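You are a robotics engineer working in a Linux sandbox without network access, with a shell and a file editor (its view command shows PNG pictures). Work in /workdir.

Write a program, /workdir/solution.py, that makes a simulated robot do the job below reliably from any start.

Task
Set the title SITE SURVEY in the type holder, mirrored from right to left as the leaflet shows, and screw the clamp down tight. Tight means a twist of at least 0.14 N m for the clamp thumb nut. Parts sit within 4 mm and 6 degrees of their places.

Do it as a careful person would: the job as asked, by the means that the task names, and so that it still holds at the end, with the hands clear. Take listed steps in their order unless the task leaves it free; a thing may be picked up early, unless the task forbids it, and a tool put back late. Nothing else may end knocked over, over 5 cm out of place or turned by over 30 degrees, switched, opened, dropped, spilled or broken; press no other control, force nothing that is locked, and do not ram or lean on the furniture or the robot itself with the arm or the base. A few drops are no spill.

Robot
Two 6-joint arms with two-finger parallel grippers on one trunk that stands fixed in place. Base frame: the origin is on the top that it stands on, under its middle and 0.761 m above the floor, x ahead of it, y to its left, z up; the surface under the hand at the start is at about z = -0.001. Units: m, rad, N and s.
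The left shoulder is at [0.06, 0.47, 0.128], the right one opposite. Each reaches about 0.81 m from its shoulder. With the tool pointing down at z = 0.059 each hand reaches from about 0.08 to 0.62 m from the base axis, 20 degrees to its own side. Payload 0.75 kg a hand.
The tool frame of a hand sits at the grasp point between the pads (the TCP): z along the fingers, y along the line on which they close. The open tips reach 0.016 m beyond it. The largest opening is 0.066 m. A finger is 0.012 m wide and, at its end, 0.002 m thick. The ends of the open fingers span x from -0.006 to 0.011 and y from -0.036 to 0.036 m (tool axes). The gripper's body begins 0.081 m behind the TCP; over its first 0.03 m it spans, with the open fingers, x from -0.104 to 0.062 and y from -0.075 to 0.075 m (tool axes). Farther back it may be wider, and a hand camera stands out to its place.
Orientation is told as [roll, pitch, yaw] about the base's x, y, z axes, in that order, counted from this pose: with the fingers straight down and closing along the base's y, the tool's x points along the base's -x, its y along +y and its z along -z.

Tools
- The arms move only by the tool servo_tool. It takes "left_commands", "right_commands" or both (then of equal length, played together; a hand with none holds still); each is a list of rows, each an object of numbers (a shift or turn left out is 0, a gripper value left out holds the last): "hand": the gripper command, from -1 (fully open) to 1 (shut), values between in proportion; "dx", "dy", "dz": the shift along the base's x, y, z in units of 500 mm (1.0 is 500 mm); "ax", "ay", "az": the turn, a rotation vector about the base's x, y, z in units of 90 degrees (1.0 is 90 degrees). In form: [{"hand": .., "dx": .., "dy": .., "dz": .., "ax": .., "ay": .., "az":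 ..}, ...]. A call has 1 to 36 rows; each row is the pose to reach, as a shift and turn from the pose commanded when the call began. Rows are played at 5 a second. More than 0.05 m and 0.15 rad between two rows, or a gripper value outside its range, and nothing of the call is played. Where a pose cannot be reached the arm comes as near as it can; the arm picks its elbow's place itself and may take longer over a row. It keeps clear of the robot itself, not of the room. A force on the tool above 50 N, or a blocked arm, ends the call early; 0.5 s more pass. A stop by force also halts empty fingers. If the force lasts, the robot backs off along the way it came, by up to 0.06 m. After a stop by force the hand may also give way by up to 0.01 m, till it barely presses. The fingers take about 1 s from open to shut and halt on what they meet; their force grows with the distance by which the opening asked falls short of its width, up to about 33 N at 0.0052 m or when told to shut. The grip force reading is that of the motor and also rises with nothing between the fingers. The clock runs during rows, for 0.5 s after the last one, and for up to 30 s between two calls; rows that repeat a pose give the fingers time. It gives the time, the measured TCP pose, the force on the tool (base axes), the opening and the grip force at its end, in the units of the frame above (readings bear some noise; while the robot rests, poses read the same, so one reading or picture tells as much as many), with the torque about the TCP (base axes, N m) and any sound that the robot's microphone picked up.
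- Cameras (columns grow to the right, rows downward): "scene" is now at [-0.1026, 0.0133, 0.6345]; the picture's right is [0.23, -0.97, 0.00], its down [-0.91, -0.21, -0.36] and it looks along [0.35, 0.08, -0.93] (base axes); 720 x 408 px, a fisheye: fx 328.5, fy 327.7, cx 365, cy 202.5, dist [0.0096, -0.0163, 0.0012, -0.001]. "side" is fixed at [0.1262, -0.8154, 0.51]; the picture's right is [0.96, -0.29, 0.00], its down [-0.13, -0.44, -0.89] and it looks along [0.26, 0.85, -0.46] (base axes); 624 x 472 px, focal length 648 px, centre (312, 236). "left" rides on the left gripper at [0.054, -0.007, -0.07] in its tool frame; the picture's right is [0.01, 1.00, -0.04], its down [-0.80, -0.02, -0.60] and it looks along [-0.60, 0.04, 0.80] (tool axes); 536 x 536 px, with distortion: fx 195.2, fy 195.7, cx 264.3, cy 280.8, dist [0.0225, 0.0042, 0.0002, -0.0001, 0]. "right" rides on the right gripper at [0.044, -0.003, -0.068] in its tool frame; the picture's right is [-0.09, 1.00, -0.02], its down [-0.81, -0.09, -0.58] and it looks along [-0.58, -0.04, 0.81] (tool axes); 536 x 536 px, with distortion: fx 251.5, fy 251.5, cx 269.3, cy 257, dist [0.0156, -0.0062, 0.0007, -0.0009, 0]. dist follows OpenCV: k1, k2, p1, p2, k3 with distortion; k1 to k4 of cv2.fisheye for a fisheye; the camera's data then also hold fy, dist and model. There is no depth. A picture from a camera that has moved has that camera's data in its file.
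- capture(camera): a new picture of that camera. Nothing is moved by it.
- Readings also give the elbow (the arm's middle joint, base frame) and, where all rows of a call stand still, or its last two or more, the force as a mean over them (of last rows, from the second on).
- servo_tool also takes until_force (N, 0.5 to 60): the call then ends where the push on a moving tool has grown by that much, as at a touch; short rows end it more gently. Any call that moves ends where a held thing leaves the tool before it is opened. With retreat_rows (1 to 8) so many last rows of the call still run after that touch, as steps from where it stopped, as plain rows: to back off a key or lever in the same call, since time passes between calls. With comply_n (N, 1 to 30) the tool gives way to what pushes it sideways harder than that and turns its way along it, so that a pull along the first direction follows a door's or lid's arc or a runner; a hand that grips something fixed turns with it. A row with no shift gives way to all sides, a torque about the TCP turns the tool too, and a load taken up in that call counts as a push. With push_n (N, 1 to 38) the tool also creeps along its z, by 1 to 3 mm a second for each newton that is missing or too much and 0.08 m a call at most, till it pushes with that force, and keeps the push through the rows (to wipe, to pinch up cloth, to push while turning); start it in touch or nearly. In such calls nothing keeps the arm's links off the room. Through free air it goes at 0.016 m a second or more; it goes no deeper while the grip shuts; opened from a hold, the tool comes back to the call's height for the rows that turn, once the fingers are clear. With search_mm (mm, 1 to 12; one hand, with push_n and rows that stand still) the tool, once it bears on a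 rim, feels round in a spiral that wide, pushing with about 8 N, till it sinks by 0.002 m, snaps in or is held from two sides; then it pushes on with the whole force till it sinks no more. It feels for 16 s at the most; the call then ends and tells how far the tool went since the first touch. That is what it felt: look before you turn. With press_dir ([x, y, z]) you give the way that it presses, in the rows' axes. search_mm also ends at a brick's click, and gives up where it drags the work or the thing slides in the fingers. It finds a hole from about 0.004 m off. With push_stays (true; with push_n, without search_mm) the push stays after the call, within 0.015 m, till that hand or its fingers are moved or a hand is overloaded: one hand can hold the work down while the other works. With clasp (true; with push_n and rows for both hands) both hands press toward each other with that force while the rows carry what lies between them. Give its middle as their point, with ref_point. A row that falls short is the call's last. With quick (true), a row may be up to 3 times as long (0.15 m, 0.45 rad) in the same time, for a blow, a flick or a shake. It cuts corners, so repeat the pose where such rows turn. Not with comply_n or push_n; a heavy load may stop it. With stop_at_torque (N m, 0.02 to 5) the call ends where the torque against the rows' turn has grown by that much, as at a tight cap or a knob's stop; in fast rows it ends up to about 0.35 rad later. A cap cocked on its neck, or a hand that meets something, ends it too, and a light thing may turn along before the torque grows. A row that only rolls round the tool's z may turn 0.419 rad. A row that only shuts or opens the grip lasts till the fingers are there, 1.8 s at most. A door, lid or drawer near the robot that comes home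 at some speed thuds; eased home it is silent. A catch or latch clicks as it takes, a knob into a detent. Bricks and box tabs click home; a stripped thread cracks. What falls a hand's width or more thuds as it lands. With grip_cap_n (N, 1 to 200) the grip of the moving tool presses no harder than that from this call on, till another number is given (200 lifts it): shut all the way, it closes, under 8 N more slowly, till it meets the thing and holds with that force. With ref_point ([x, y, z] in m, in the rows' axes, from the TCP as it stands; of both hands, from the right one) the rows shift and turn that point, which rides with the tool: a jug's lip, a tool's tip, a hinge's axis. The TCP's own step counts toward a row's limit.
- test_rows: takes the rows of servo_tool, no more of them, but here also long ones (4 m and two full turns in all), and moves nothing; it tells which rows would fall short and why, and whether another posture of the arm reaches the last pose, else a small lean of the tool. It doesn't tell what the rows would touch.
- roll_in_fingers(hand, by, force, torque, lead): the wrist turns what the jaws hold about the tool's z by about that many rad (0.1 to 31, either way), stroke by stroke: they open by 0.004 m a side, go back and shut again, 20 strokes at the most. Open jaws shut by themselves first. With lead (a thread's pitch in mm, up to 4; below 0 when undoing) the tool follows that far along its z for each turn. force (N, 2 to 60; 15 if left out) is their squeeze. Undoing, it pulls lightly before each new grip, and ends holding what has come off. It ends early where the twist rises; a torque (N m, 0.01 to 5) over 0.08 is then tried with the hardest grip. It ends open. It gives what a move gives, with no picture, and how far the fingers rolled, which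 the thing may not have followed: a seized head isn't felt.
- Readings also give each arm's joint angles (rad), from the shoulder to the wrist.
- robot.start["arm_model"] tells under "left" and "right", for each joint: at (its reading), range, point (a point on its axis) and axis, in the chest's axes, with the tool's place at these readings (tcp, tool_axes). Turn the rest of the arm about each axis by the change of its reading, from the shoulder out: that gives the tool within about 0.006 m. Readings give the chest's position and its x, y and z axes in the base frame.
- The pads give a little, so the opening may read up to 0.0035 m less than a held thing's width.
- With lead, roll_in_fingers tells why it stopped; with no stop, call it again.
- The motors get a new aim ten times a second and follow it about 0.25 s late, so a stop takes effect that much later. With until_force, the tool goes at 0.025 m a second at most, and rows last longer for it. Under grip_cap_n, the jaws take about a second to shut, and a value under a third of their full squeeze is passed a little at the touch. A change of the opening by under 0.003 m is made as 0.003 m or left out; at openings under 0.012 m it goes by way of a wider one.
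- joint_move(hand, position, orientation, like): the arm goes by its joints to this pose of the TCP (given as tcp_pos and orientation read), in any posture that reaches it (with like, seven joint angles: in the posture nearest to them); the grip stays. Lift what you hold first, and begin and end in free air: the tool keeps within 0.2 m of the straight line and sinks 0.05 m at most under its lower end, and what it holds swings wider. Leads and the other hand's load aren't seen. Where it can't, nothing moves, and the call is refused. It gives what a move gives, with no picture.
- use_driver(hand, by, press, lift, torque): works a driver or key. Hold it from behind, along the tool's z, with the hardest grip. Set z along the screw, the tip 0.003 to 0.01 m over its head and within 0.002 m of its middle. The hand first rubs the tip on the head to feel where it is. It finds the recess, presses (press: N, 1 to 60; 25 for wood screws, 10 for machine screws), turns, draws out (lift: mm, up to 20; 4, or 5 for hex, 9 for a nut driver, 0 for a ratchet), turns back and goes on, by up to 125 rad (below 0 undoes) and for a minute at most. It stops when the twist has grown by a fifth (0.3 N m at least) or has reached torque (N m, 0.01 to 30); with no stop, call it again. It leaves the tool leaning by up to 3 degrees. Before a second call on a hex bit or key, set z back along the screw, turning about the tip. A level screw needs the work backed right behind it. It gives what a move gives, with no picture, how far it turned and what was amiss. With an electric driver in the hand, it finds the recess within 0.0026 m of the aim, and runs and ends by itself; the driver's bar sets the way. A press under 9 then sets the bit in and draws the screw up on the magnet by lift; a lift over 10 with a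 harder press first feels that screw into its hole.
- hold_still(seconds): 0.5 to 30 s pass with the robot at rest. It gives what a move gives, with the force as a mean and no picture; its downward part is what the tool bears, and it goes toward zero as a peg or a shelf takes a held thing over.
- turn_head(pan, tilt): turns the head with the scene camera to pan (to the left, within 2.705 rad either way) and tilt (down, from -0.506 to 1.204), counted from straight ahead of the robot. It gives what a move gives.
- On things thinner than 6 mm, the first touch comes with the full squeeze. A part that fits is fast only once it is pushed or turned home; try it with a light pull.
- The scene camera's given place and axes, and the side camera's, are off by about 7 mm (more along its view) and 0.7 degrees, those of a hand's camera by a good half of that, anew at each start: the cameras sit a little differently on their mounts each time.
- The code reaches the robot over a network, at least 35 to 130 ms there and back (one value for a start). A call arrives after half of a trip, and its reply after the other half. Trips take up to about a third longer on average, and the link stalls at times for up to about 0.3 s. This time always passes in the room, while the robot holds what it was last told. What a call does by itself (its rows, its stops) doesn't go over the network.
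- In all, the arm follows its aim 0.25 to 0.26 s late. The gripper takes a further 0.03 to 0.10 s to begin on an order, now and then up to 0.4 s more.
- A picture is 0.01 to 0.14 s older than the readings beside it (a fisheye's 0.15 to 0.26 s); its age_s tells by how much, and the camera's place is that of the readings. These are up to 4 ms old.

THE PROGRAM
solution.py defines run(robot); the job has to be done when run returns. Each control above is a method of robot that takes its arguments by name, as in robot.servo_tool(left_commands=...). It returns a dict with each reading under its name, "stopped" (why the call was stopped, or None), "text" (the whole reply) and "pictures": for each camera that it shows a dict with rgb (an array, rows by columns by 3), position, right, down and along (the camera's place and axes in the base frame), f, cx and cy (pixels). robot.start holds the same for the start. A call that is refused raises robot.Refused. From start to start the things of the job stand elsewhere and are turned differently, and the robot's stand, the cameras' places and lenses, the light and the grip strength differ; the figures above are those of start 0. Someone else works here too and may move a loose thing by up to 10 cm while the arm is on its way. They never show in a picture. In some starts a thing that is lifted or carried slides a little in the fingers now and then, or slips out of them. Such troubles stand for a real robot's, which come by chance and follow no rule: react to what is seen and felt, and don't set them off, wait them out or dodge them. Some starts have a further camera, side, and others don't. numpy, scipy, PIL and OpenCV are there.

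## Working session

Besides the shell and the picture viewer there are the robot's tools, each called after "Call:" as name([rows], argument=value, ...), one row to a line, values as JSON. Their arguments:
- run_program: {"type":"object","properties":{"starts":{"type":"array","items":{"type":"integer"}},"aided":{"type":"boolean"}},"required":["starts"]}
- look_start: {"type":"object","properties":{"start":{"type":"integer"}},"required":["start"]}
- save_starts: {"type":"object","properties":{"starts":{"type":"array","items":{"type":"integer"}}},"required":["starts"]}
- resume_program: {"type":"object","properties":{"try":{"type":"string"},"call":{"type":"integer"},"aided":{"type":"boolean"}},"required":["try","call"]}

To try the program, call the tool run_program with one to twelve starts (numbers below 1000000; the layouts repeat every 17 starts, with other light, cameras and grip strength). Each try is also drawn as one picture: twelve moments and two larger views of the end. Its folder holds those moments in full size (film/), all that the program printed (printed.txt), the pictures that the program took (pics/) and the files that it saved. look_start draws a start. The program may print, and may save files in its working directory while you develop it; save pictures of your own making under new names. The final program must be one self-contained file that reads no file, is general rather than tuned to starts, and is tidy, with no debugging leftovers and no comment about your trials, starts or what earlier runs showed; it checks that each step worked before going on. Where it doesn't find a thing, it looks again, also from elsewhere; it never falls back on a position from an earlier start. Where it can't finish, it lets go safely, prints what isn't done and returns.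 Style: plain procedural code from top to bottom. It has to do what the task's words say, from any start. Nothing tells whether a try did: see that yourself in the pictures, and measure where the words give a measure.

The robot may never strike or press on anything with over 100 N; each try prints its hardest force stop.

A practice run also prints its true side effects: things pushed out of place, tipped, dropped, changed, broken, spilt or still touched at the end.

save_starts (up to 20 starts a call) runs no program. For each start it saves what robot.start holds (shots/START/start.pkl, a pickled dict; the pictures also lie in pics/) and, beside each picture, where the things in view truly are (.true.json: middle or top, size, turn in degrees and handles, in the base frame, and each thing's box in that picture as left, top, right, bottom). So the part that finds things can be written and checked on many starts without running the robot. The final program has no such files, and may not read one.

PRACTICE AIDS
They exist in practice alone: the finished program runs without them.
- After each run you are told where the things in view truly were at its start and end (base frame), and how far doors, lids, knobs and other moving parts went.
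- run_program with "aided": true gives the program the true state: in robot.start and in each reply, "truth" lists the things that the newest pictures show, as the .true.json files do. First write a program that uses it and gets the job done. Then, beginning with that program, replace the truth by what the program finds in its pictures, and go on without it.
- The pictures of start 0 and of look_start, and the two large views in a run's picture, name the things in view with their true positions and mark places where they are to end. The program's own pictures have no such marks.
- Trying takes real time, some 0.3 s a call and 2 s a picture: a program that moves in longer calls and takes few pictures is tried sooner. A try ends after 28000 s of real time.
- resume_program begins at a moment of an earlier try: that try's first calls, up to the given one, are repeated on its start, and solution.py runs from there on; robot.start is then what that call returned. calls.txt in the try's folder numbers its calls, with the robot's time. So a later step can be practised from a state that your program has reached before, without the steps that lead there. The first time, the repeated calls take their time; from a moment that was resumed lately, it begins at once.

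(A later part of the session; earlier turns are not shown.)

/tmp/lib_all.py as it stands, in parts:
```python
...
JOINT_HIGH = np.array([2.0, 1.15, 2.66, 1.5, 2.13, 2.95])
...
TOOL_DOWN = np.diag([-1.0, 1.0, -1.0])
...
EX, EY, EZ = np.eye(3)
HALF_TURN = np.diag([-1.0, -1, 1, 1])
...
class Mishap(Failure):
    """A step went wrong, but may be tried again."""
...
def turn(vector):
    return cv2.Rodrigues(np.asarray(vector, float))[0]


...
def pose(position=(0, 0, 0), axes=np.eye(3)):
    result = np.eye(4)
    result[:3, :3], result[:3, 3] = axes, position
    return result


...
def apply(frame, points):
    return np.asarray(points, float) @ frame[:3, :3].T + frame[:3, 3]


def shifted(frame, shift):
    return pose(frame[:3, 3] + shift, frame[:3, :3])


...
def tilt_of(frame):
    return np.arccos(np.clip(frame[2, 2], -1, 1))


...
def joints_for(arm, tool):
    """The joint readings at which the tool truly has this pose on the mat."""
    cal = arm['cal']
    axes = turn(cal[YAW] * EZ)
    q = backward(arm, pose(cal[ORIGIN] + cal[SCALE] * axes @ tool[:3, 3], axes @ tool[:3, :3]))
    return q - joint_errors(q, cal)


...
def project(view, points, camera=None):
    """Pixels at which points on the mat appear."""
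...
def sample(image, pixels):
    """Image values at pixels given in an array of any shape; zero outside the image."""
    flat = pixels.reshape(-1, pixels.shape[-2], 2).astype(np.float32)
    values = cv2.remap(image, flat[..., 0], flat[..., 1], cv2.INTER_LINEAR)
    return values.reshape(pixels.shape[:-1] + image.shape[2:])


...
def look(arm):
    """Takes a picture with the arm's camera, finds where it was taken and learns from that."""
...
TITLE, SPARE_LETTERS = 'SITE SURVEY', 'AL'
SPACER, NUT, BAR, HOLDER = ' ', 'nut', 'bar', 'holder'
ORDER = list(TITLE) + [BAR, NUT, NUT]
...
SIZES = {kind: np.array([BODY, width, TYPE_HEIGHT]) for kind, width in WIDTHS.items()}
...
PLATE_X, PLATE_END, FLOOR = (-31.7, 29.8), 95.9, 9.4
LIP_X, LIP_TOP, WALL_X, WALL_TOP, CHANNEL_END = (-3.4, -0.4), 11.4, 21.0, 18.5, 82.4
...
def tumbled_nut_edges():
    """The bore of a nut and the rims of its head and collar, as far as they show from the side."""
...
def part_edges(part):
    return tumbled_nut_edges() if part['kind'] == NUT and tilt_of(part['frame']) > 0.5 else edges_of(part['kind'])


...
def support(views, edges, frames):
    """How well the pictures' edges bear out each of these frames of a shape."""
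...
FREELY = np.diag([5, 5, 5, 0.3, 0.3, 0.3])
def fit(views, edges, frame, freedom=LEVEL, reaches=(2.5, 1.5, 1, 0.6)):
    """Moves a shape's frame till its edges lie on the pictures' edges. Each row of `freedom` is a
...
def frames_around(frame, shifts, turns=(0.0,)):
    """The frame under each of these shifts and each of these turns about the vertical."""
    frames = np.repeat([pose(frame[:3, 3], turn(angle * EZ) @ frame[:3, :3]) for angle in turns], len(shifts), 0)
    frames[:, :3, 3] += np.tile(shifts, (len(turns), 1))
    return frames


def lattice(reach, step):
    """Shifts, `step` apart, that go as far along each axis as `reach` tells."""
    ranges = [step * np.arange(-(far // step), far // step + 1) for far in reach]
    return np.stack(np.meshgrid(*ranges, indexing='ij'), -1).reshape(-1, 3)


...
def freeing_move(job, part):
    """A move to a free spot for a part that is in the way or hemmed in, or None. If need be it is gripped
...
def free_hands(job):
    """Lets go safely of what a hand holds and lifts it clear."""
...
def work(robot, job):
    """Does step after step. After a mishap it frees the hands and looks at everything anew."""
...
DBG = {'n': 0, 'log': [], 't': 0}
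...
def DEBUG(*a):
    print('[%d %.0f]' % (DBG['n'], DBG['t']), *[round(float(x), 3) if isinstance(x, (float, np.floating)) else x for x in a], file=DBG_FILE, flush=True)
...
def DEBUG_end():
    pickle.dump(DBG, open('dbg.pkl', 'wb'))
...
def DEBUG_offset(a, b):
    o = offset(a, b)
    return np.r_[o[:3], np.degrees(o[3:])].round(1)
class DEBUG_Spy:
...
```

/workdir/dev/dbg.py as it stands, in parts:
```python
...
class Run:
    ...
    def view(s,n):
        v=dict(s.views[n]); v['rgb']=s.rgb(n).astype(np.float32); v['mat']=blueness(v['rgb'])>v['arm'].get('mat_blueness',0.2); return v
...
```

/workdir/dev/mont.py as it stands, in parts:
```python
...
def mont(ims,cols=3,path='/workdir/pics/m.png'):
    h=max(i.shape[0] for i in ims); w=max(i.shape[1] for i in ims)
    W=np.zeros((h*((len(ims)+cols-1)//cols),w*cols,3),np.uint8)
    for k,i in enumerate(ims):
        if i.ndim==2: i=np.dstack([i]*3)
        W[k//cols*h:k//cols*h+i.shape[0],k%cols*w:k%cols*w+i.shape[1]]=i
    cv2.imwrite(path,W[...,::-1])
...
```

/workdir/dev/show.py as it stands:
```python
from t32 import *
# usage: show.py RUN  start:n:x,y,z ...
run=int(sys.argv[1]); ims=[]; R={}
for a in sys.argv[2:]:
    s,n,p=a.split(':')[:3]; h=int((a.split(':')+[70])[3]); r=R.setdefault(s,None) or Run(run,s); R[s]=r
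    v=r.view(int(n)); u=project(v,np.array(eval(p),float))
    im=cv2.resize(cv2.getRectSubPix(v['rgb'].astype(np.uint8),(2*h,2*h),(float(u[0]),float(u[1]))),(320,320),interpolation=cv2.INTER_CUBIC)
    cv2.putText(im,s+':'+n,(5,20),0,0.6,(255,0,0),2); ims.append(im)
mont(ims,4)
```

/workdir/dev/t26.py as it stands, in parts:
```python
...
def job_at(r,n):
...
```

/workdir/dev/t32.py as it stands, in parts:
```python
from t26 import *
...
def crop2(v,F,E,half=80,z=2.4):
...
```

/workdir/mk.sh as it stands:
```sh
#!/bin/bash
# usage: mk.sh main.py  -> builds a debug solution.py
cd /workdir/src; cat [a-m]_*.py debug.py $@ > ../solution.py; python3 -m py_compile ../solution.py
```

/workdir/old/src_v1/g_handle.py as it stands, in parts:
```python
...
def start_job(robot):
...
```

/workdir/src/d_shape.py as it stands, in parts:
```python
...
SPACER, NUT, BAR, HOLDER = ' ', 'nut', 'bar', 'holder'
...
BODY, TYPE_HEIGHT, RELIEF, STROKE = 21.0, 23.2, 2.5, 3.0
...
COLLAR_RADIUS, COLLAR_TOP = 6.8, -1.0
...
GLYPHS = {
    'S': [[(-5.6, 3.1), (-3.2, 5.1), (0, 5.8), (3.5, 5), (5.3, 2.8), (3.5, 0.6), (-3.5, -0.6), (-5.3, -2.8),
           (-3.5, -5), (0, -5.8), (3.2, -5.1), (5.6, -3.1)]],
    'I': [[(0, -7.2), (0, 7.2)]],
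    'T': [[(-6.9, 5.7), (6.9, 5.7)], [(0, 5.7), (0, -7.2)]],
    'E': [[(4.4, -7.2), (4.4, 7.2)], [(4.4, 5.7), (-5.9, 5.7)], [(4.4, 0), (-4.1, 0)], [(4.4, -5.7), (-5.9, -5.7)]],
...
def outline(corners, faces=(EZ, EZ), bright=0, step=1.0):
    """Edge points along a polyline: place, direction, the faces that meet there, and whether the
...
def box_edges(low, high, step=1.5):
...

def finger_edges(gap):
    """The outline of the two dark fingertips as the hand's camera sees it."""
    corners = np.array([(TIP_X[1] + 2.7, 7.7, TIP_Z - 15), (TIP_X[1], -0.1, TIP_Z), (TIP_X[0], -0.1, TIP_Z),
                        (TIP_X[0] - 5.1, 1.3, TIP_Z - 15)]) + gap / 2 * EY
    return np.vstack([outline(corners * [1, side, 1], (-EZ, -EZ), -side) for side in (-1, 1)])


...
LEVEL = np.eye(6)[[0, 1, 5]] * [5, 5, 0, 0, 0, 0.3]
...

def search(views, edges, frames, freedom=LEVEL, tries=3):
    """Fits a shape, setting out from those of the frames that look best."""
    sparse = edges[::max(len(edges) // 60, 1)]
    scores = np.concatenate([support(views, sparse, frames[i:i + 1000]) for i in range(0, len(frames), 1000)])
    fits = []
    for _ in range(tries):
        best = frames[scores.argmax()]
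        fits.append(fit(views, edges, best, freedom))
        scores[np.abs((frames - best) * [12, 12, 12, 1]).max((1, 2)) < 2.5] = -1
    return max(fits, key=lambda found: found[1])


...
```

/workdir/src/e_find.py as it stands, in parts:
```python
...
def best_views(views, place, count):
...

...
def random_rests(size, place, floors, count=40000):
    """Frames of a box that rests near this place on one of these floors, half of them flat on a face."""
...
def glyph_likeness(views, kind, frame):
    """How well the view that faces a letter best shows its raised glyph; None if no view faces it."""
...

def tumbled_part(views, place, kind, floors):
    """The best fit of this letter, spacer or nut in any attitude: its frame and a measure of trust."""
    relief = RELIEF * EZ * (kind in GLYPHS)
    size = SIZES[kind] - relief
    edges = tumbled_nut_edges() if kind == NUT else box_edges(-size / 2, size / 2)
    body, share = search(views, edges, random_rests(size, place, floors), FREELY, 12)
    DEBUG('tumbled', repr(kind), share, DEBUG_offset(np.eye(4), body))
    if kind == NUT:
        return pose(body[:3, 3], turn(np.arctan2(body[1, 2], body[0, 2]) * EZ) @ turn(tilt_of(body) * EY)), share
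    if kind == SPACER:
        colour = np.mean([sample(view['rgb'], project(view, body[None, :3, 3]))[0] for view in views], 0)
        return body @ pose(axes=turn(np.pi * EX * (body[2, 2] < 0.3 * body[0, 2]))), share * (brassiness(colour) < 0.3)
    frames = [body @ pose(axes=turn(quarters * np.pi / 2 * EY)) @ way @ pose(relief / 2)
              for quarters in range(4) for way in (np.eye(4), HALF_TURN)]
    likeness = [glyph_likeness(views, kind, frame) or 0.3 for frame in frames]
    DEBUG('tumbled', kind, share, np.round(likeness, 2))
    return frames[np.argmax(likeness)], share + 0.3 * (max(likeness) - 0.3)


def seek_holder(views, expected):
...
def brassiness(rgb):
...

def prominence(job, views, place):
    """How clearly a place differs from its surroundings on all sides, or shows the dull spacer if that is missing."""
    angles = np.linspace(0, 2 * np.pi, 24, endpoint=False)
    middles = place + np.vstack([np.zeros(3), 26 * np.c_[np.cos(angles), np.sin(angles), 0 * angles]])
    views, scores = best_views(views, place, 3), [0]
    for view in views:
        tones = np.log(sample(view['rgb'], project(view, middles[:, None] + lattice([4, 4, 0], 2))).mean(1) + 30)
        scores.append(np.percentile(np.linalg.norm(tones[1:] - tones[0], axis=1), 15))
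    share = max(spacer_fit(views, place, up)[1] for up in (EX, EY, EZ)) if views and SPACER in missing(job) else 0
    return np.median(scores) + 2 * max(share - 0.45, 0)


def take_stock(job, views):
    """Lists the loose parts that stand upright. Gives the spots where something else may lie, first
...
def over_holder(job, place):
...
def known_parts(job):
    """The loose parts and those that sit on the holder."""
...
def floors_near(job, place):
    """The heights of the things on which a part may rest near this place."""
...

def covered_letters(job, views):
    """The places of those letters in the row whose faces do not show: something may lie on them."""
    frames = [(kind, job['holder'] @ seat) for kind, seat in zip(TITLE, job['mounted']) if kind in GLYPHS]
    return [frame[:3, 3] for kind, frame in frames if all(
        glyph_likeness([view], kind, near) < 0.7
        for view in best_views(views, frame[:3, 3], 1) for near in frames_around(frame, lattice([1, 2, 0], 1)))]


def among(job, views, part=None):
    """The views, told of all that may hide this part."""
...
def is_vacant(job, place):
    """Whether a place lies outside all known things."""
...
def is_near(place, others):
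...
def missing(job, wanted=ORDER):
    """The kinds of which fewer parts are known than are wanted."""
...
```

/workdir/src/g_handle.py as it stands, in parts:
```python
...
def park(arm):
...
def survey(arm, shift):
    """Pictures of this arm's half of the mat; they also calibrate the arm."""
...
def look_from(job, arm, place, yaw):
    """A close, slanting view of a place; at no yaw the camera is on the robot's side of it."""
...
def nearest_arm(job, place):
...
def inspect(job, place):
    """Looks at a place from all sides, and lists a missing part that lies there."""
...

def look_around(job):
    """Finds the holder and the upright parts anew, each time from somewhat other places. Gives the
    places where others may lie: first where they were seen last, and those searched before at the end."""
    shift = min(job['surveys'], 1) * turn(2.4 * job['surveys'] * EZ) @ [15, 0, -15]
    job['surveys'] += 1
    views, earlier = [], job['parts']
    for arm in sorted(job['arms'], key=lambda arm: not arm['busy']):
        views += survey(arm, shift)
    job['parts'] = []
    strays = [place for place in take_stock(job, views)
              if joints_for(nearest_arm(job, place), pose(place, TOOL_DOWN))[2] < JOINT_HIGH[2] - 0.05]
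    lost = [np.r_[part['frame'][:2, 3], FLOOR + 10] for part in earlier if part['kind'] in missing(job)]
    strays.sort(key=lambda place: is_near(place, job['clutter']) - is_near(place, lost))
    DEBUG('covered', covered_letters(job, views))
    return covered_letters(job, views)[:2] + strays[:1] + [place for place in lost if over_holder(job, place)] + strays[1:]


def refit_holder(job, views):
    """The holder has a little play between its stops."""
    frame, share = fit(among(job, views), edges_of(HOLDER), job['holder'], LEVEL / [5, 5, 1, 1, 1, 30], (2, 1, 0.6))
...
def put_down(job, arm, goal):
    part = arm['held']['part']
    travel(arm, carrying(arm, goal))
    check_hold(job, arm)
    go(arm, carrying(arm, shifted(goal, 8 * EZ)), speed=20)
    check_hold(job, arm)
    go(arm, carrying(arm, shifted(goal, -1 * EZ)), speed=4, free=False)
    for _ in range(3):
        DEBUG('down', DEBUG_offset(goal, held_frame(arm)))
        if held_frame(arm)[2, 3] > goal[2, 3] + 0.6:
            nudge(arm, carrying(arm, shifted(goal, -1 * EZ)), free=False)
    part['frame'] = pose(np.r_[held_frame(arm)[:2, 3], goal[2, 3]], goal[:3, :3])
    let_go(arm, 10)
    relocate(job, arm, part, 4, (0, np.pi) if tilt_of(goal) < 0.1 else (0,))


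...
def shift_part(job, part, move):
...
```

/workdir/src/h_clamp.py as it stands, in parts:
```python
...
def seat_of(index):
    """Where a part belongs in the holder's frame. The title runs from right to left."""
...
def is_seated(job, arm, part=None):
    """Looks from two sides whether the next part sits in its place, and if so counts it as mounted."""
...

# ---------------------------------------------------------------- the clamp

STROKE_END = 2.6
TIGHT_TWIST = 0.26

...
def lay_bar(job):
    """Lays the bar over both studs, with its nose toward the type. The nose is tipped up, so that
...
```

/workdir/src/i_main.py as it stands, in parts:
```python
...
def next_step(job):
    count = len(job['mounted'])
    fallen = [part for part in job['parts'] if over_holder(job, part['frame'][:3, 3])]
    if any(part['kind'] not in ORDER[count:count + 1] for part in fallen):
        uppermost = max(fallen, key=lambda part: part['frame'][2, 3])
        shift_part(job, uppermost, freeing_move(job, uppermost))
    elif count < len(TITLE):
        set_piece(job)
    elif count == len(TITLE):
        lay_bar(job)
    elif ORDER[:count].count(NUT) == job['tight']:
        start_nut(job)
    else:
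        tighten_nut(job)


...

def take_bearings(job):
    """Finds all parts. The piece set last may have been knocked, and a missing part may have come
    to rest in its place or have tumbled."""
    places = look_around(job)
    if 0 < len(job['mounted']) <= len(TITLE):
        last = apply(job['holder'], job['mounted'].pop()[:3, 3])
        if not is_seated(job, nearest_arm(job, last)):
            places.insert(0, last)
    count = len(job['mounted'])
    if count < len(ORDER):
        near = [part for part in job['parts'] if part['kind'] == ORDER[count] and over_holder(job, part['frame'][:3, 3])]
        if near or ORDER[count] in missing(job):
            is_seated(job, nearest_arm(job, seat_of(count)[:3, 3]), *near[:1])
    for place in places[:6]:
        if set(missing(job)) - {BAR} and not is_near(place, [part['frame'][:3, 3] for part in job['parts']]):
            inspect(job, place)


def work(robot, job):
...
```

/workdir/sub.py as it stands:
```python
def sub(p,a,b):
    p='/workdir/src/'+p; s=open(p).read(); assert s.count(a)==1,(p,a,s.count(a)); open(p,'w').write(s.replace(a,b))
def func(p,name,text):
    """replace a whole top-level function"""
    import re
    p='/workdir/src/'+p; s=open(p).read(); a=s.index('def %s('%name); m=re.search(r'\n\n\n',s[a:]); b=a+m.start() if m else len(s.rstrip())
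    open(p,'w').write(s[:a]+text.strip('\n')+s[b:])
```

```bash
cd /workdir; W=200 ./lg 35 0 "strays\|SCRAMBLED 'nut\|inspect.*nut\|MOVE 'nut\|relocate 'nut\|MISHAP" | sed 's/array//' | tail -32; echo; W=170 ./lg 35 15 "'T'\|MISHAP\|'Y' \(left\|right\)\|relocate 'Y'" | awk '/SCRAMBLED/{n++; next} n>=1' | grep -av tumbled | tail -n +13 | head -50;
```

```text
[32 105] MOVE 'nut' right cost 0.385 lean [0 0.] j3 [1.4 1.73] opening 38.0 [-69.16 -68.71 10.] to [59.31 -339.78 10.]
[33 115] relocate 'nut' 0.811 [0.2 0.1 0 0 0 4.6]
[34 117] relocate 'nut' 0.697 [0 -0.1 0 0 0 0.]
[38 129] relocate 'nut' 0.79 [-0.8 0.1 0 0 0 0.]
[38 129] SCRAMBLED 'nut' [0 0 -1.] [59.72 -339.7 10.]
[107 382] strays 48 1.17+0.00(-156,186) 1.06+0.00(-28,222) 0.55+0.00(-174,-160) 0.49+0.00(88,-186) 0.36+0.00(-30,-296) 0.35+0.00(22,90) missing [' ', 'Y', 'nut']
[234 1016] MOVE 'nut' left cost 0.363 lean [0 0.] j3 [2.33 1.32] opening 38.0 [-96.74 268.41 10.] to [-18.34 51.66 39.]
[235 1019] relocate 'nut' 0.93 [0.1 0 0 0 0 0.4]
[236 1020] relocate 'nut' 0.904 [0 0 0 0 0 -0.1]
[251 1140] MISHAP the part 'nut' was not found
[271 1187] strays 47 0.39+0.62(-240,-380) 0.48+0.39(-22,-92) 0.30+0.59(-42,-46) 0.39+0.38(-174,114) 0.25+0.71(-44,30) 0.51+0.15(-174,-34) missing ['nut']
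[303 1352] MISHAP the part 'nut' was not found
[323 1408] strays 40 0.43+0.50(-40,-48) 0.40+0.37(-22,-92) 0.30+0.32(-42,46) 0.28+0.33(90,-182) 0.51+0.04(-174,-186) 0.32+0.20(-24,92) missing ['nut']
[355 1577] MISHAP the part 'nut' was not found
[375 1631] strays 38 0.34+0.52(-42,-46) 0.40+0.28(-22,-92) 0.34+0.30(90,-182) 0.25+0.47(-256,378) 0.43+0.13(-172,-202) 0.31+0.28(40,26) missing ['nut']
[397 1738] inspect [58 -338 12.] 0.79 ('nut', ([59.7, -339.7, 10.1, -99.8, 149.7, 0.]), 'TRUE clamp thumb nut [-3 -0.2 0.1] yaw 161 tilt 180')
[397 1738] MOVE 'nut' right cost 3.286 lean [45.04 45.] j3 [2.11 1.5] opening 38.0 [59.71 -339.66 10.06] to [-140 0 11.]
[398 1747] relocate 'nut' 0.87 [0 -0.2 0 0 0 4.6]
[399 1748] relocate 'nut' 0.686 [-0.2 -0.4 0 0 0 4.6]
[403 1762] relocate 'nut' 0.655 [-0.2 -3.1 0 0 0 -0.]
[403 1762] MOVE 'nut' left cost 0.42 lean [0 0.] j3 [1.38 1.45] opening 38.0 [-141.42 -2.83 11.] to [-140 0 11.]
[404 1777] relocate 'nut' 0.881 [-0.1 -0.3 0 0 0 -0.3]
[405 1778] relocate 'nut' 0.797 [-0.2 0.2 0 0 0 0.]
[409 1794] relocate 'nut' 0.879 [-0.7 0 0 0 0 -0.4]
[409 1794] MOVE 'nut' left cost 3.394 lean [45 45.] j3 [2.07 1.59] opening 38.0 [-138.72 0.56 11.] to [-140 0 10.]
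[410 1804] relocate 'nut' 0.736 [-1.4 1 0 0 0 0.4]
[411 1806] relocate 'nut' 0.499 [0 3.4 0 0 0 14.7]
[411 1806] MISHAP the part 'nut' is no longer where it was
[431 1856] strays 47 0.57+1.28(-140,2) 0.46+0.64(-240,-382) 0.32+0.79(-172,62) 0.38+0.56(-174,104) 0.29+0.74(94,-400) 0.46+0.31(-24,-92) missing ['nut']
[463 2024] MISHAP the part 'nut' was not found
[483 2079] strays 40 0.46+1.17(-142,2) 0.36+0.51(-40,-48) 0.25+0.56(-10,398) 0.36+0.27(-22,-92) 0.31+0.32(-22,94) 0.20+0.54(162,380) missing ['nut']
[515 2239] MISHAP the part 'nut' was not found

[91 360] strays 56 0.94+0.00(-132,278) 0.82+0.00(96,312) 0.52+0.00(94,-166) 0.48+0.00(-256,358) 0.47+0.00(-102,240) 0.42+0.00(-76,346) missing ['T', 'Y', 'nut']
[96 389] inspect [-132 278 12.] 0.971 ('T', array([-131.5, 276.9, 7.5, 89.7, -16.5, -16.4]), 'TRUE t [4.4 2.2 0.6] yaw 100 tilt 90')
[125 569] MOVE 'T' left cost 3.348 lean [40.8 50.] j3 [2.15 1.56] opening 28.0 [-131.55 276.93 7.54] to [-140 -120 11.6]
[126 573] relocate 'T' 0.905 [0.1 0.1 0 0 0 0.3]
[127 575] relocate 'T' 0.842 [0.1 -0.3 0 0 0 -0.3]
[131 591] relocate 'T' 0.707 [-0.5 0 0 0 0 179.8]
[131 591] MOVE 'T' right cost 0.407 lean [0 0.] j3 [1.81 0.92] opening 37.0 [-140.49 -121.04 11.6] to [10.77 -50.81 21.]
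[132 601] relocate 'T' 0.643 [0.2 0.2 0 0 0 -0.1]
[133 603] relocate 'T' 0.636 [0.1 -0.2 0 0 0 0.8]
[138 629] SET 'T' 0.554 [-0.2 -0.2 0 0 -0.1 0.] 0.425 TRUE t [-0.3 0.7 0.3] yaw 180 tilt 0
[138 629] MISHAP the piece 'T' does not stand in its place
[158 680] strays 49 0.27+0.92(14,-46) 0.77+0.10(96,312) 0.54+0.06(92,-166) 0.38+0.19(-174,-318) 0.44+0.11(-102,240) 0.32+0.21(-40,26) missing ['T', 'Y', 'nut']
[162 702] SET 'T' 0.549 [-0.2 -0.2 0 0 -0.1 -0.] 0.433 TRUE t [-0.3 0.7 0.3] yaw 180 tilt 0
[167 718] inspect [14 -46 12.] 0.87 ('T', array([10.2, -51 , 22.7, -4.4, -3.2, 178.8]), 'TRUE t [0.1 0.7 -1.4] yaw 180 tilt 0')
[177 788] MOVE 'T' right cost 1.127 lean [14.2 16.] j3 [0.6 1.26] opening 37.0 [10.2 -50.97 22.7] to [10.81 -50.79 21.]
[178 807] relocate 'T' 0.728 [0.7 1.5 0 0 0 2.6]
[179 809] relocate 'T' 0.66 [0 0.3 0 0 0 1.2]
[180 813] relocate 'T' 0.637 [0.1 0.1 0 0 0 0.3]
[186 844] MISHAP the piece 'T' did not go into the channel
[189 856] relocate 'T' 0.871 [-0.3 1.5 0 0 0 -1.1]
[221 979] MOVE 'T' right cost 0.447 lean [0 0.] j3 [1.42 0.92] opening 37.0 [9.62 -148.63 11.6] to [10.73 -50.98 21.]
[222 996] relocate 'T' 0.879 [0 0 0 0 0 -0.2]
[223 997] relocate 'T' 0.844 [0.1 0.1 0 0 0 -0.1]
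[228 1022] SET 'T' 0.768 [0 -0.2 0.1 0 -0.1 -0.1] 0.915 TRUE t [-0.4 0.7 0.2] yaw 0 tilt 0
[277 1260] MOVE 'Y' left cost 3.27 lean [44.69 45.] j3 [1.96 1.52] opening 33.7 [97.71 312.26 11.07] to [-140 -120 10.5]
[278 1268] relocate 'Y' 0.868 [-0.1 0 0 0 0 0.3]
[279 1269] relocate 'Y' 0.859 [-0.1 0.3 0 0 0 0.1]
[283 1289] relocate 'Y' 0.751 [-1.6 2.1 0 0 0 -1.]
[283 1289] MOVE 'Y' right cost 3.246 lean [45 45.] j3 [1.9 2.09] opening 33.7 [-141.95 -120.73 10.5] to [-140 -120 11.6]
[284 1305] relocate 'Y' 0.362 [0.7 -0.7 0 0 0 1.3]
[284 1305] MISHAP the part 'Y' is no longer where it was
[318 1437] MOVE 'Y' right cost 3.248 lean [44.97 45.] j3 [1.9 2.04] opening 33.7 [-141.4 -121.2 10.31] to [-80 -120 11.6]
[319 1457] relocate 'Y' 0.693 [-0.8 0.7 0 0 0 1.1]
[320 1458] relocate 'Y' 0.806 [0.1 0.3 0 0 0 -1.]
[324 1473] relocate 'Y' 0.813 [-0.7 0.3 0 0 0 -0.3]
[324 1473] MOVE 'Y' left cost 0.788 lean [12 12.] j3 [0.77 1.25] opening 37.0 [-81.08 -120.71 11.6] to [10.82 69.99 21.]
[325 1487] relocate 'Y' 0.894 [0.2 -0.1 0 0 0 -0.2]
[326 1489] relocate 'Y' 0.88 [-0.1 -0.1 0 0 0 -0.2]
```

```bash
cd /workdir && W=200 ./lg 35 0 "^.436 \|^.488 "; W=170 ./lg 35 15 "^.18[0-6] " | head -30; cd dev; python3 show.py 35 0:410:-140,0,11 0:411:-140,0,11 0:432:-140,0,11 0:433:-140,0,11 0:434:-140,0,11 0:435:-140,0,11 15:181:10,-51,30:100 15:185:10,-51,30:100
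```

```text
[180 813] relocate 'T' 0.637 [0.1 0.1 0 0 0 0.3]
[180 816] gripped 20.492 21.0 17.5 [0 0.7 1.1 0.3 0.2 -0.]
[181 816] seat 0.68 [0.2 0.1 1.4 0 -0.6 0.2] moved [0.1 0.8 0 -0.1 0.1 -0.2]
[182 823] hold 0.647 [0 -0.1 0.1 0.2 -0.2 -0.] at [7.8 -46.4 52.2 0 0.2 0.2] gap 20.2 TRUE t [0.1 1.5 -0.5] yaw -1 tilt 3
[183 824] hold 0.736 [0 0 0 0.1 -0.1 -0.] at [9.9 -45.7 34.4 -0.2 -0.1 0.3] gap 20.2 TRUE t [0.2 1.6 -1.] yaw -1 tilt 3
[183 824] refit 0.834 [0.3 -0.5 0 0 0 0.1]
[183 827] step [-1 4.4 2.7 0 0.1 0.2] [-9.4, -9.5, -0.6]
[183 828] step [-0.7 6.7 2 0.2 0.1 0.2] [-10.2, -9.6, 4.3]
[184 829] hold 0.689 [0 0 0 0.1 -0.1 0.] at [9.3 -45.3 37.4 0.3 -0.5 0.2] gap 20.2 TRUE t [-0.3 1.3 -0.9] yaw -1 tilt 3
[184 829] refit 0.836 [0.3 -0.5 0 0 0 0.1]
[184 834] step [-0.8 4.1 3 -0.5 0.1 0.4] [-8.7, -9.6, -1.2]
[184 835] step [-0.8 5.2 1.9 -0.1 0.1 0.3] [-1.0, -0.3, 7.3]
[185 836] hold 0.746 [0 0 0 0.1 0 0.] at [8.4 -47.7 35.4 -0.3 0 0.2] gap 19.9 TRUE t [0.4 1.7 -0.9] yaw -1 tilt 2
[185 836] refit 0.85 [0.3 -0.5 0 0 0 0.1]
[185 839] step [-0.5 5.4 1.8 -0.5 0.2 0.2] [-8.5, -9.4, -1.0]
[185 840] step [-0.6 7.7 2.1 0.1 0.2 0.3] [1.4, 3.9, 6.2]
[186 841] hold 0.736 [0 0 0 0.1 -0.1 -0.] at [8.7 -46.5 35.3 -0.2 0 -0.] gap 19.9 TRUE t [0.3 1.5 -0.8] yaw -1 tilt 2
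[186 841] refit 0.839 [0.3 -0.5 0 0 0 0.1]
[186 843] step [-0.6 4.6 3.8 -0.4 0.3 0.3] [-8.4, -8.9, -1.2]
[186 844] step [-0.3 6 1.7 0 0.2 0.4] [-0.8, -0.7, 6.6]
[186 844] MISHAP the piece 'T' did not go into the channel
[186 844] checkpoint 500
```

View /workdir/pics/m.png

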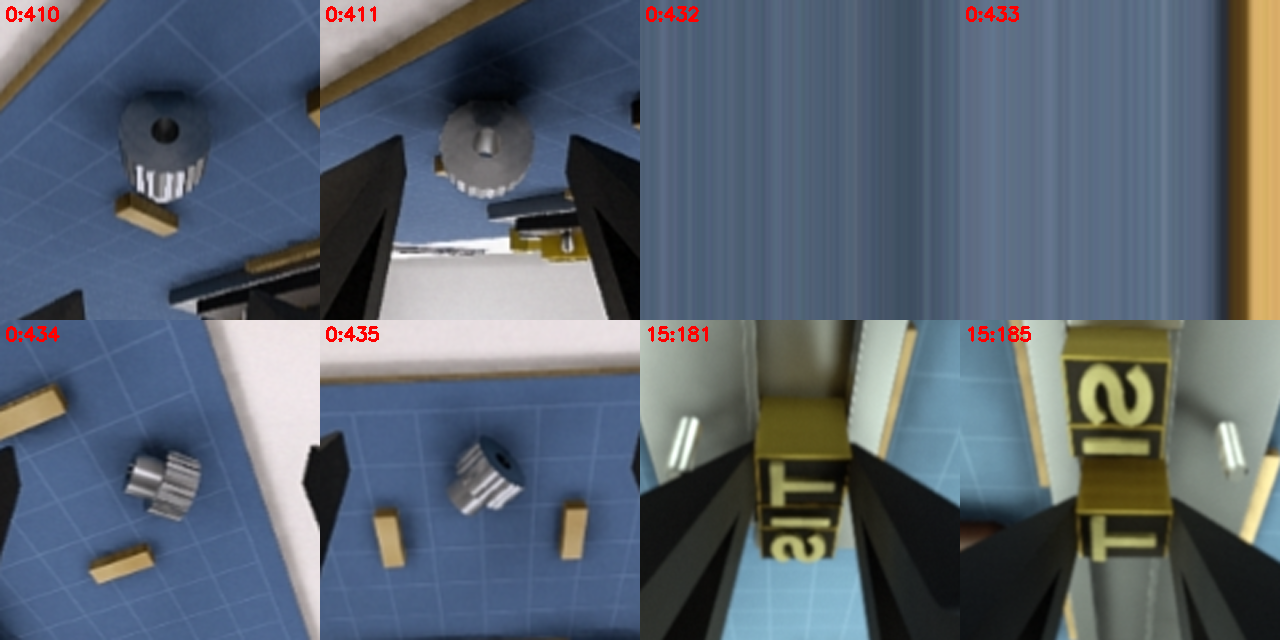

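```bash
cd /workdir && W=200 ./lg 35 0 "^.438 \|^.490 "; cd dev; cat > t66.py <<'E'
from t60 import *
r=Run(35,0); ims=[]
for n in (438,490):
    job=job_at(r,n); job['parts']=[]
    V=among(job,[pv(r,m) for m in range(n-4,n+1)])
    best=max((fit(V,tumbled_nut_edges(),pose([-139+dx,2+dy,10.3],turn(a*EZ)@turn(np.pi/2*EY)),FREELY) for a in np.arange(0,6.28,0.3) for dx in (-2,2) for dy in (-2,2)),key=lambda f:f[1])
    print(best[1],best[0][:3,3],best[0][:3,2], support(V,tumbled_nut_edges()[::3],best[0][None]))
    F=random_rests(SIZES[NUT],np.array([-140,2,12.]),floors_near(job,np.array([-140,2,12.])))
    sc=np.concatenate([support(V,tumbled_nut_edges()[::3],F[i:i+1000]) for i in range(0,len(F),1000)]); print(np.sort(sc)[::-1][[0,10,100,1000]])
    ims+=[crop2(v,best[0],tumbled_nut_edges(),50,3) for v in V[:4]]
mont(ims,4)
E
python3 t66.py
```

```text
[438 1889] tumbled 'nut' 0.545 [-140 3 7.1 52.5 -78.5 26.5]
[438 1889] inspect [-140 2 12.] 0.545 None
[490 2110] tumbled 'nut' 0.279 [-6.9 391.1 2.4 -2.8 118.6 -132.4]
[490 2110] inspect [-10 398 12.] 0.279 None
0.8231229248908418 [-139.05    0.54    9.97] [-0.71  0.71 -0.01] [0.15]
[0.13 0.13 0.12 0.1 ]
0.8393906485266911 [-139.28    0.07    8.65] [ 0.94 -0.34  0.01] [0.]
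[0.15 0.14 0.12 0.09]
```

View /workdir/pics/m.png

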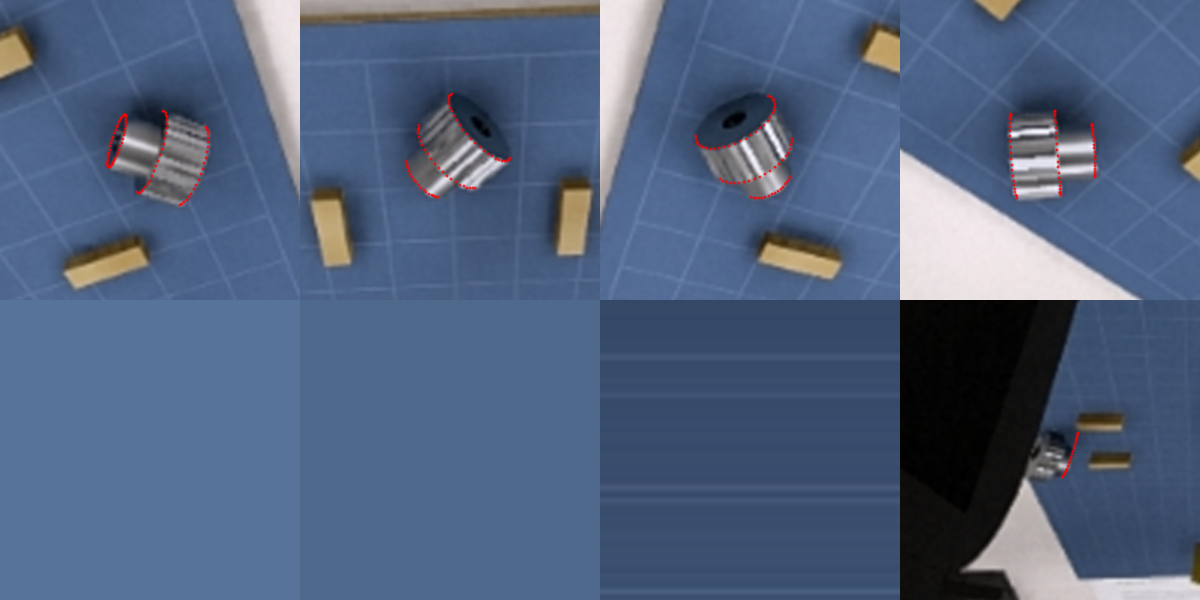

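```bash
cd /workdir && python3 - <<'E'
from sub import *
sub('d_shape.py','''def search(views, edges, frames, freedom=LEVEL, tries=3):
    """Fits a shape, setting out from those of the frames that look best."""
    sparse = edges[::max(len(edges) // 60, 1)]
''','''def search(views, edges, frames, freedom=LEVEL, tries=3, hints=()):
    """Fits a shape, setting out from those of the frames that look best by its edges and by the hints."""
    sparse = np.vstack([edges[::max(len(edges) // 60, 1)], *hints])
''')
sub('d_shape.py','''def finger_edges(gap):''','''def knurl_edges():
    """Lines along the grooves of a nut's head: they tell its direction, but not its exact place."""
    groove = np.array([(SIZES[NUT][0] / 2, 0, COLLAR_TOP), (SIZES[NUT][0] / 2, 0, SIZES[NUT][2] / 2)])
    abouts = [turn(angle * EZ) for angle in np.radians(np.arange(0, 360, 30))]
    return [outline(groove @ about, about[[0, 0]], step=3) for about in abouts]


def finger_edges(gap):''')
func('e_find.py','tumbled_part','''
def tumbled_part(views, place, kind, floors):
    """The best fit of this letter, spacer or nut in any attitude: its frame and a measure of trust."""
    relief = RELIEF * EZ * (kind in GLYPHS)
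    size = SIZES[kind] - relief
    edges, hints = (tumbled_nut_edges(), knurl_edges()) if kind == NUT else (box_edges(-size / 2, size / 2), ())
    body, share = search(views, edges, random_rests(size, place, floors), FREELY, 12, hints)
    DEBUG('tumbled', repr(kind), share, DEBUG_offset(np.eye(4), body))
    if kind == NUT:
        return pose(body[:3, 3], turn(np.arctan2(body[1, 2], body[0, 2]) * EZ) @ turn(tilt_of(body) * EY)), share
    if kind == SPACER:
        colour = np.mean([sample(view['rgb'], project(view, body[None, :3, 3]))[0] for view in views], 0)
        return body @ pose(axes=turn(np.pi * EX * (body[2, 2] < 0.3 * body[0, 2]))), share * (brassiness(colour) < 0.3)
    frames = [body @ pose(axes=turn(quarters * np.pi / 2 * EY)) @ way @ pose(relief / 2)
              for quarters in range(4) for way in (np.eye(4), HALF_TURN)]
    likeness = [glyph_likeness(views, kind, frame) or 0.3 for frame in frames]
    DEBUG('tumbled', kind, share, np.round(likeness, 2))
    return frames[np.argmax(likeness)], share + 0.3 * (max(likeness) - 0.3)
''')
E
cd dev; cat > t67.py <<'E'
from t60 import *
import dbg
def one(a):
    run,s,n,place,ns=a; dbg.DBG_FILE=open('/dev/null','w'); place=np.array(place,float)
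    r=Run(run,s); job=job_at(r,max(n,130) if run>30 else 38); job['parts']=[]
    V=among(job,[pv(r,m) for m in range(n-4,n+1)]); res=[]
    for d in ((0,0,0),(5,0,0),(0,-5,0),(-4,4,0)):
        F,t=tumbled_part(V,place+d,NUT,floors_near(job,place)); res.append('%.2f'%t)
    B=among(job,best_views([pv(r,m) for m in range(ns-19,ns+1)],place,3))
    G,t=tumbled_part(B,place,NUT,floors_near(job,place))
    return '%d %d %d %s survey %.2f %s'%(run,s,n,' '.join(res),t,(G-F)[:3,2:].T.round(1).tolist())
L=[(35,0,438,(-140,2,12),431),(35,0,397,(58,-338,12),375),(34,1,104,(76,-298,12),89),(34,9,115,(-64,-42,12),100),(34,10,119,(-78,-88,12),104),(34,15,128,(-102,240,12),108),(28,5,37,(-54,-94,12),20),(29,7,37,(-46,44,12),20)]
with mp.Pool(2) as P:
    for x in P.imap(one,L): print(x,flush=True)
E
time python3 t67.py
```

```text
35 0 438 0.83 0.83 0.83 0.83 survey 0.81 [[0.0, 0.0, -0.0], [0.2, -0.0, -1.5]]
35 0 397 0.79 0.79 0.79 0.79 survey 0.82 [[-0.0, 0.0, 0.0], [-0.1, -0.0, 0.1]]
34 1 104 0.80 0.80 0.80 0.80 survey 0.73 [[0.0, -0.0, -0.0], [0.0, 0.1, -0.2]]
34 9 115 0.74 0.73 0.74 0.73 survey 0.72 [[-0.0, -0.0, 0.0], [-0.0, -0.9, -1.2]]
34 10 119 0.73 0.73 0.73 0.73 survey 0.72 [[-0.0, -0.0, 0.0], [-0.4, -0.6, 0.1]]
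34 15 128 0.82 0.82 0.82 0.82 survey 0.83 [[-0.0, -0.0, 0.0], [-0.0, -0.0, 0.0]]
28 5 37 0.84 0.84 0.84 0.84 survey 0.81 [[0.0, -0.0, 0.0], [-0.1, -0.0, -0.0]]
29 7 37 0.84 0.83 0.83 0.84 survey 0.82 [[0.0, 0.0, 0.0], [-0.1, -0.2, -0.1]]
real	1m19.972s
user	2m32.846s
sys	0m2.890s
```

```bash
cd /workdir && python3 - <<'E'
from sub import *
func('e_find.py','prominence','''
def prominence(job, views, place):
    """How clearly a place differs from its surroundings on all sides, or has the shape of a missing grey part."""
    angles = np.linspace(0, 2 * np.pi, 24, endpoint=False)
    middles = place + np.vstack([np.zeros(3), 26 * np.c_[np.cos(angles), np.sin(angles), 0 * angles]])
    views, scores = among(job, best_views(views, place, 3)), [0]
    for view in views:
        tones = np.log(sample(view['rgb'], project(view, middles[:, None] + lattice([4, 4, 0], 2))).mean(1) + 30)
        scores.append(np.percentile(np.linalg.norm(tones[1:] - tones[0], axis=1), 15))
    fits = [tumbled_part(views, place, kind, floors_near(job, place)) for kind in missing(job, [SPACER, NUT, NUT]) if views]
    return np.median(scores) + sum(3 * max(trust - 0.55, 0) for frame, trust in fits if is_vacant(job, frame[:3, 3]))
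''')
func('g_handle.py','relocate','''
def relocate(job, arm, part, reach, ways=(np.eye(4),)):
    """Looks at a part from close by and corrects its frame; it may lie any of these ways round."""
    views, shifts = among(job, [look(arm)], part), lattice([reach, reach, 0], 1)
    fits = [search(views, part_edges(part), frames_around(part['frame'] @ way, shifts, (0, -0.08, 0.08)), LEVEL, 2) for way in ways]
    frame, share = max(fits, key=lambda found: found[1])
    DEBUG('relocate', repr(part['kind']), share, DEBUG_offset(part['frame'], frame))
    if share < (0.3 if over_holder(job, frame[:3, 3]) or tilt_of(frame) > 0.5 else 0.5):
        raise Mishap('the part %r is no longer where it was' % part['kind'])
    if share > 0.5:
        part['frame'] = frame
''')
sub('g_handle.py',"relocate(job, arm, part, 4, (0, np.pi) if tilt_of(goal) < 0.1 else (0,))","relocate(job, arm, part, 4, (np.eye(4), HALF_TURN))")
E
cat > src/z_run.py <<'E'
def run(robot):
    job = {'arms': [], 'holder': np.eye(4), 'parts': [], 'unknown': [], 'clutter': [], 'mounted': [], 'tight': 0, 'surveys': 0}
    try:
        start_job(robot, job)
        work(robot, job)
        print('The title is set and both nuts are tight.')
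    except (Failure, robot.Refused) as failure:
        print('Not done, because %s. Not put on: %s. Nuts not tight: %d.'
              % (failure, ORDER[len(job['mounted']):], ORDER.count(NUT) - job['tight']))
    try:
        free_hands(job)
        for arm in job['arms']:
            park(arm)
    except (Failure, robot.Refused) as failure:
        print('The hands could not be brought clear, because', failure)
E
grep -n "clutter" src/[a-m]_*.py
```

```text
src/g_handle.py:61:        job['clutter'].append(place)
src/g_handle.py:76:    strays.sort(key=lambda place: is_near(place, job['clutter']) - is_near(place, lost))
```

```bash
cd /workdir && python3 - <<'E'
from sub import *
func('e_find.py','covered_letters','''
def unreadable(job, views):
    """The numbers of those letters in the row whose faces do not show: they are gone, or something lies on them."""
    frames = [(index, job['holder'] @ seat) for index, seat in enumerate(job['mounted']) if ORDER[index] in GLYPHS]
    return [index for index, frame in frames if all(
        glyph_likeness([view], ORDER[index], near) < 0.7
        for view in best_views(views, frame[:3, 3], 1) for near in frames_around(frame, lattice([1, 2, 0], 1)))]
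''')
func('g_handle.py','look_around','''
def look_around(job):
    """Finds the holder and the upright parts anew, each time from somewhat other places. Gives the
    places where others may lie: first where they were seen last, and those searched before at the end."""
    shift = min(job['surveys'], 1) * turn(2.4 * job['surveys'] * EZ) @ [15, 0, -15]
    job['surveys'] += 1
    views, earlier = [], job['parts']
    for arm in sorted(job['arms'], key=lambda arm: not arm['busy']):
        views += survey(arm, shift)
    job['parts'] = []
    strays = [place for place in take_stock(job, views)
              if joints_for(nearest_arm(job, place), pose(place, TOOL_DOWN))[2] < JOINT_HIGH[2] - 0.05]
    lost = [np.r_[part['frame'][:2, 3], FLOOR + 10] for part in earlier if part['kind'] in missing(job)]
    searched = [place for place in job['clutter'] if not is_near(place, strays[:1])]
    strays.sort(key=lambda place: is_near(place, searched) - is_near(place, lost))
    covered = [apply(job['holder'], job['mounted'][index][:3, 3]) for index in unreadable(job, views)]
    DEBUG('covered', covered)
    return covered[:2] + strays[:1] + [place for place in lost if over_holder(job, place)] + strays[1:]
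''')
sub('h_clamp.py','''

# ---------------------------------------------------------------- the clamp
''','''

def proofread(job):
    """Reads the whole row. From a letter that does not show onward, the pieces no longer count as set."""
    places = apply(job['holder'], [(WALL_X / 2, y, FLOOR) for y in (55, 0, -55)])
    wrong = unreadable(job, [look_from(job, nearest_arm(job, place), place, 0) for place in places])
    DEBUG('proofread', wrong)
    if wrong:
        job['parts'] += known_parts(job)[len(job['parts']) + wrong[0]:]
        del job['mounted'][wrong[0]:]
        raise Mishap('the title does not read as it should')


# ---------------------------------------------------------------- the clamp
''')
sub('i_main.py','''        lay_bar(job)
''','''        proofread(job)
        lay_bar(job)
''')
func('i_main.py','take_bearings','''
def take_bearings(job):
    """Finds all parts. The piece set last may have been knocked, and a missing part may have come
    to rest in its place or have tumbled."""
    places, count = look_around(job), len(job['mounted'])
    if 0 < count <= len(TITLE):
        job['mounted'].pop()
    for index in range(len(job['mounted']), len(ORDER)):
        place = apply(job['holder'], seat_of(index)[:3, 3])
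        near = [part for part in job['parts'] if part['kind'] == ORDER[index] and over_holder(job, part['frame'][:3, 3])]
        likely = near or index < count or ORDER[index] in missing(job)
        if not (likely and is_seated(job, nearest_arm(job, place), *near[:1])):
            places = [place] * (index < count) + places
            break
    for place in places[:6]:
        if set(missing(job)) - {BAR} and not is_near(place, [part['frame'][:3, 3] for part in job['parts']]):
            inspect(job, place)
''')
E
cat > src/x_gone.py <<'E'


DEBUG_next = next_step
def next_step(job):
    if len(job['mounted']) == 11 and not DBG.get('gone'):
        DBG['gone'] = True
        i = DBG['rng'].choice([2, 6, 7, 8, 9])
        part = known_parts(job)[len(job['parts']) + i]
        keep = job['mounted'][i]; job['mounted'][i] = shifted(keep, [0, 0, -100]); job['parts'].append(part)
        shift_part(job, part, freeing_move(job, part))
        job['mounted'][i] = keep; job['parts'].pop()
        DEBUG('TAKEN', i)
    DEBUG_next(job)

def run(robot):
    robot = DEBUG_Spy(robot)
    DBG['rng'] = np.random.default_rng(int(abs(robot.start['left_tcp_pos'][0]) * 1e6))
    job = {'arms': [], 'holder': np.eye(4), 'parts': [], 'unknown': [], 'clutter': [], 'mounted': [], 'tight': 0, 'surveys': 0}
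    try:
        start_job(robot, job)
        work(robot, job)
        print('done')
    except Failure as failure:
        print('Not done:', failure, len(job['mounted']), job['tight'])
        free_hands(job)
    finally:
        DEBUG_end()
    for arm in job['arms']:
        park(arm)
E
./mk.sh x_gone.py
```

```text
(no output)
```

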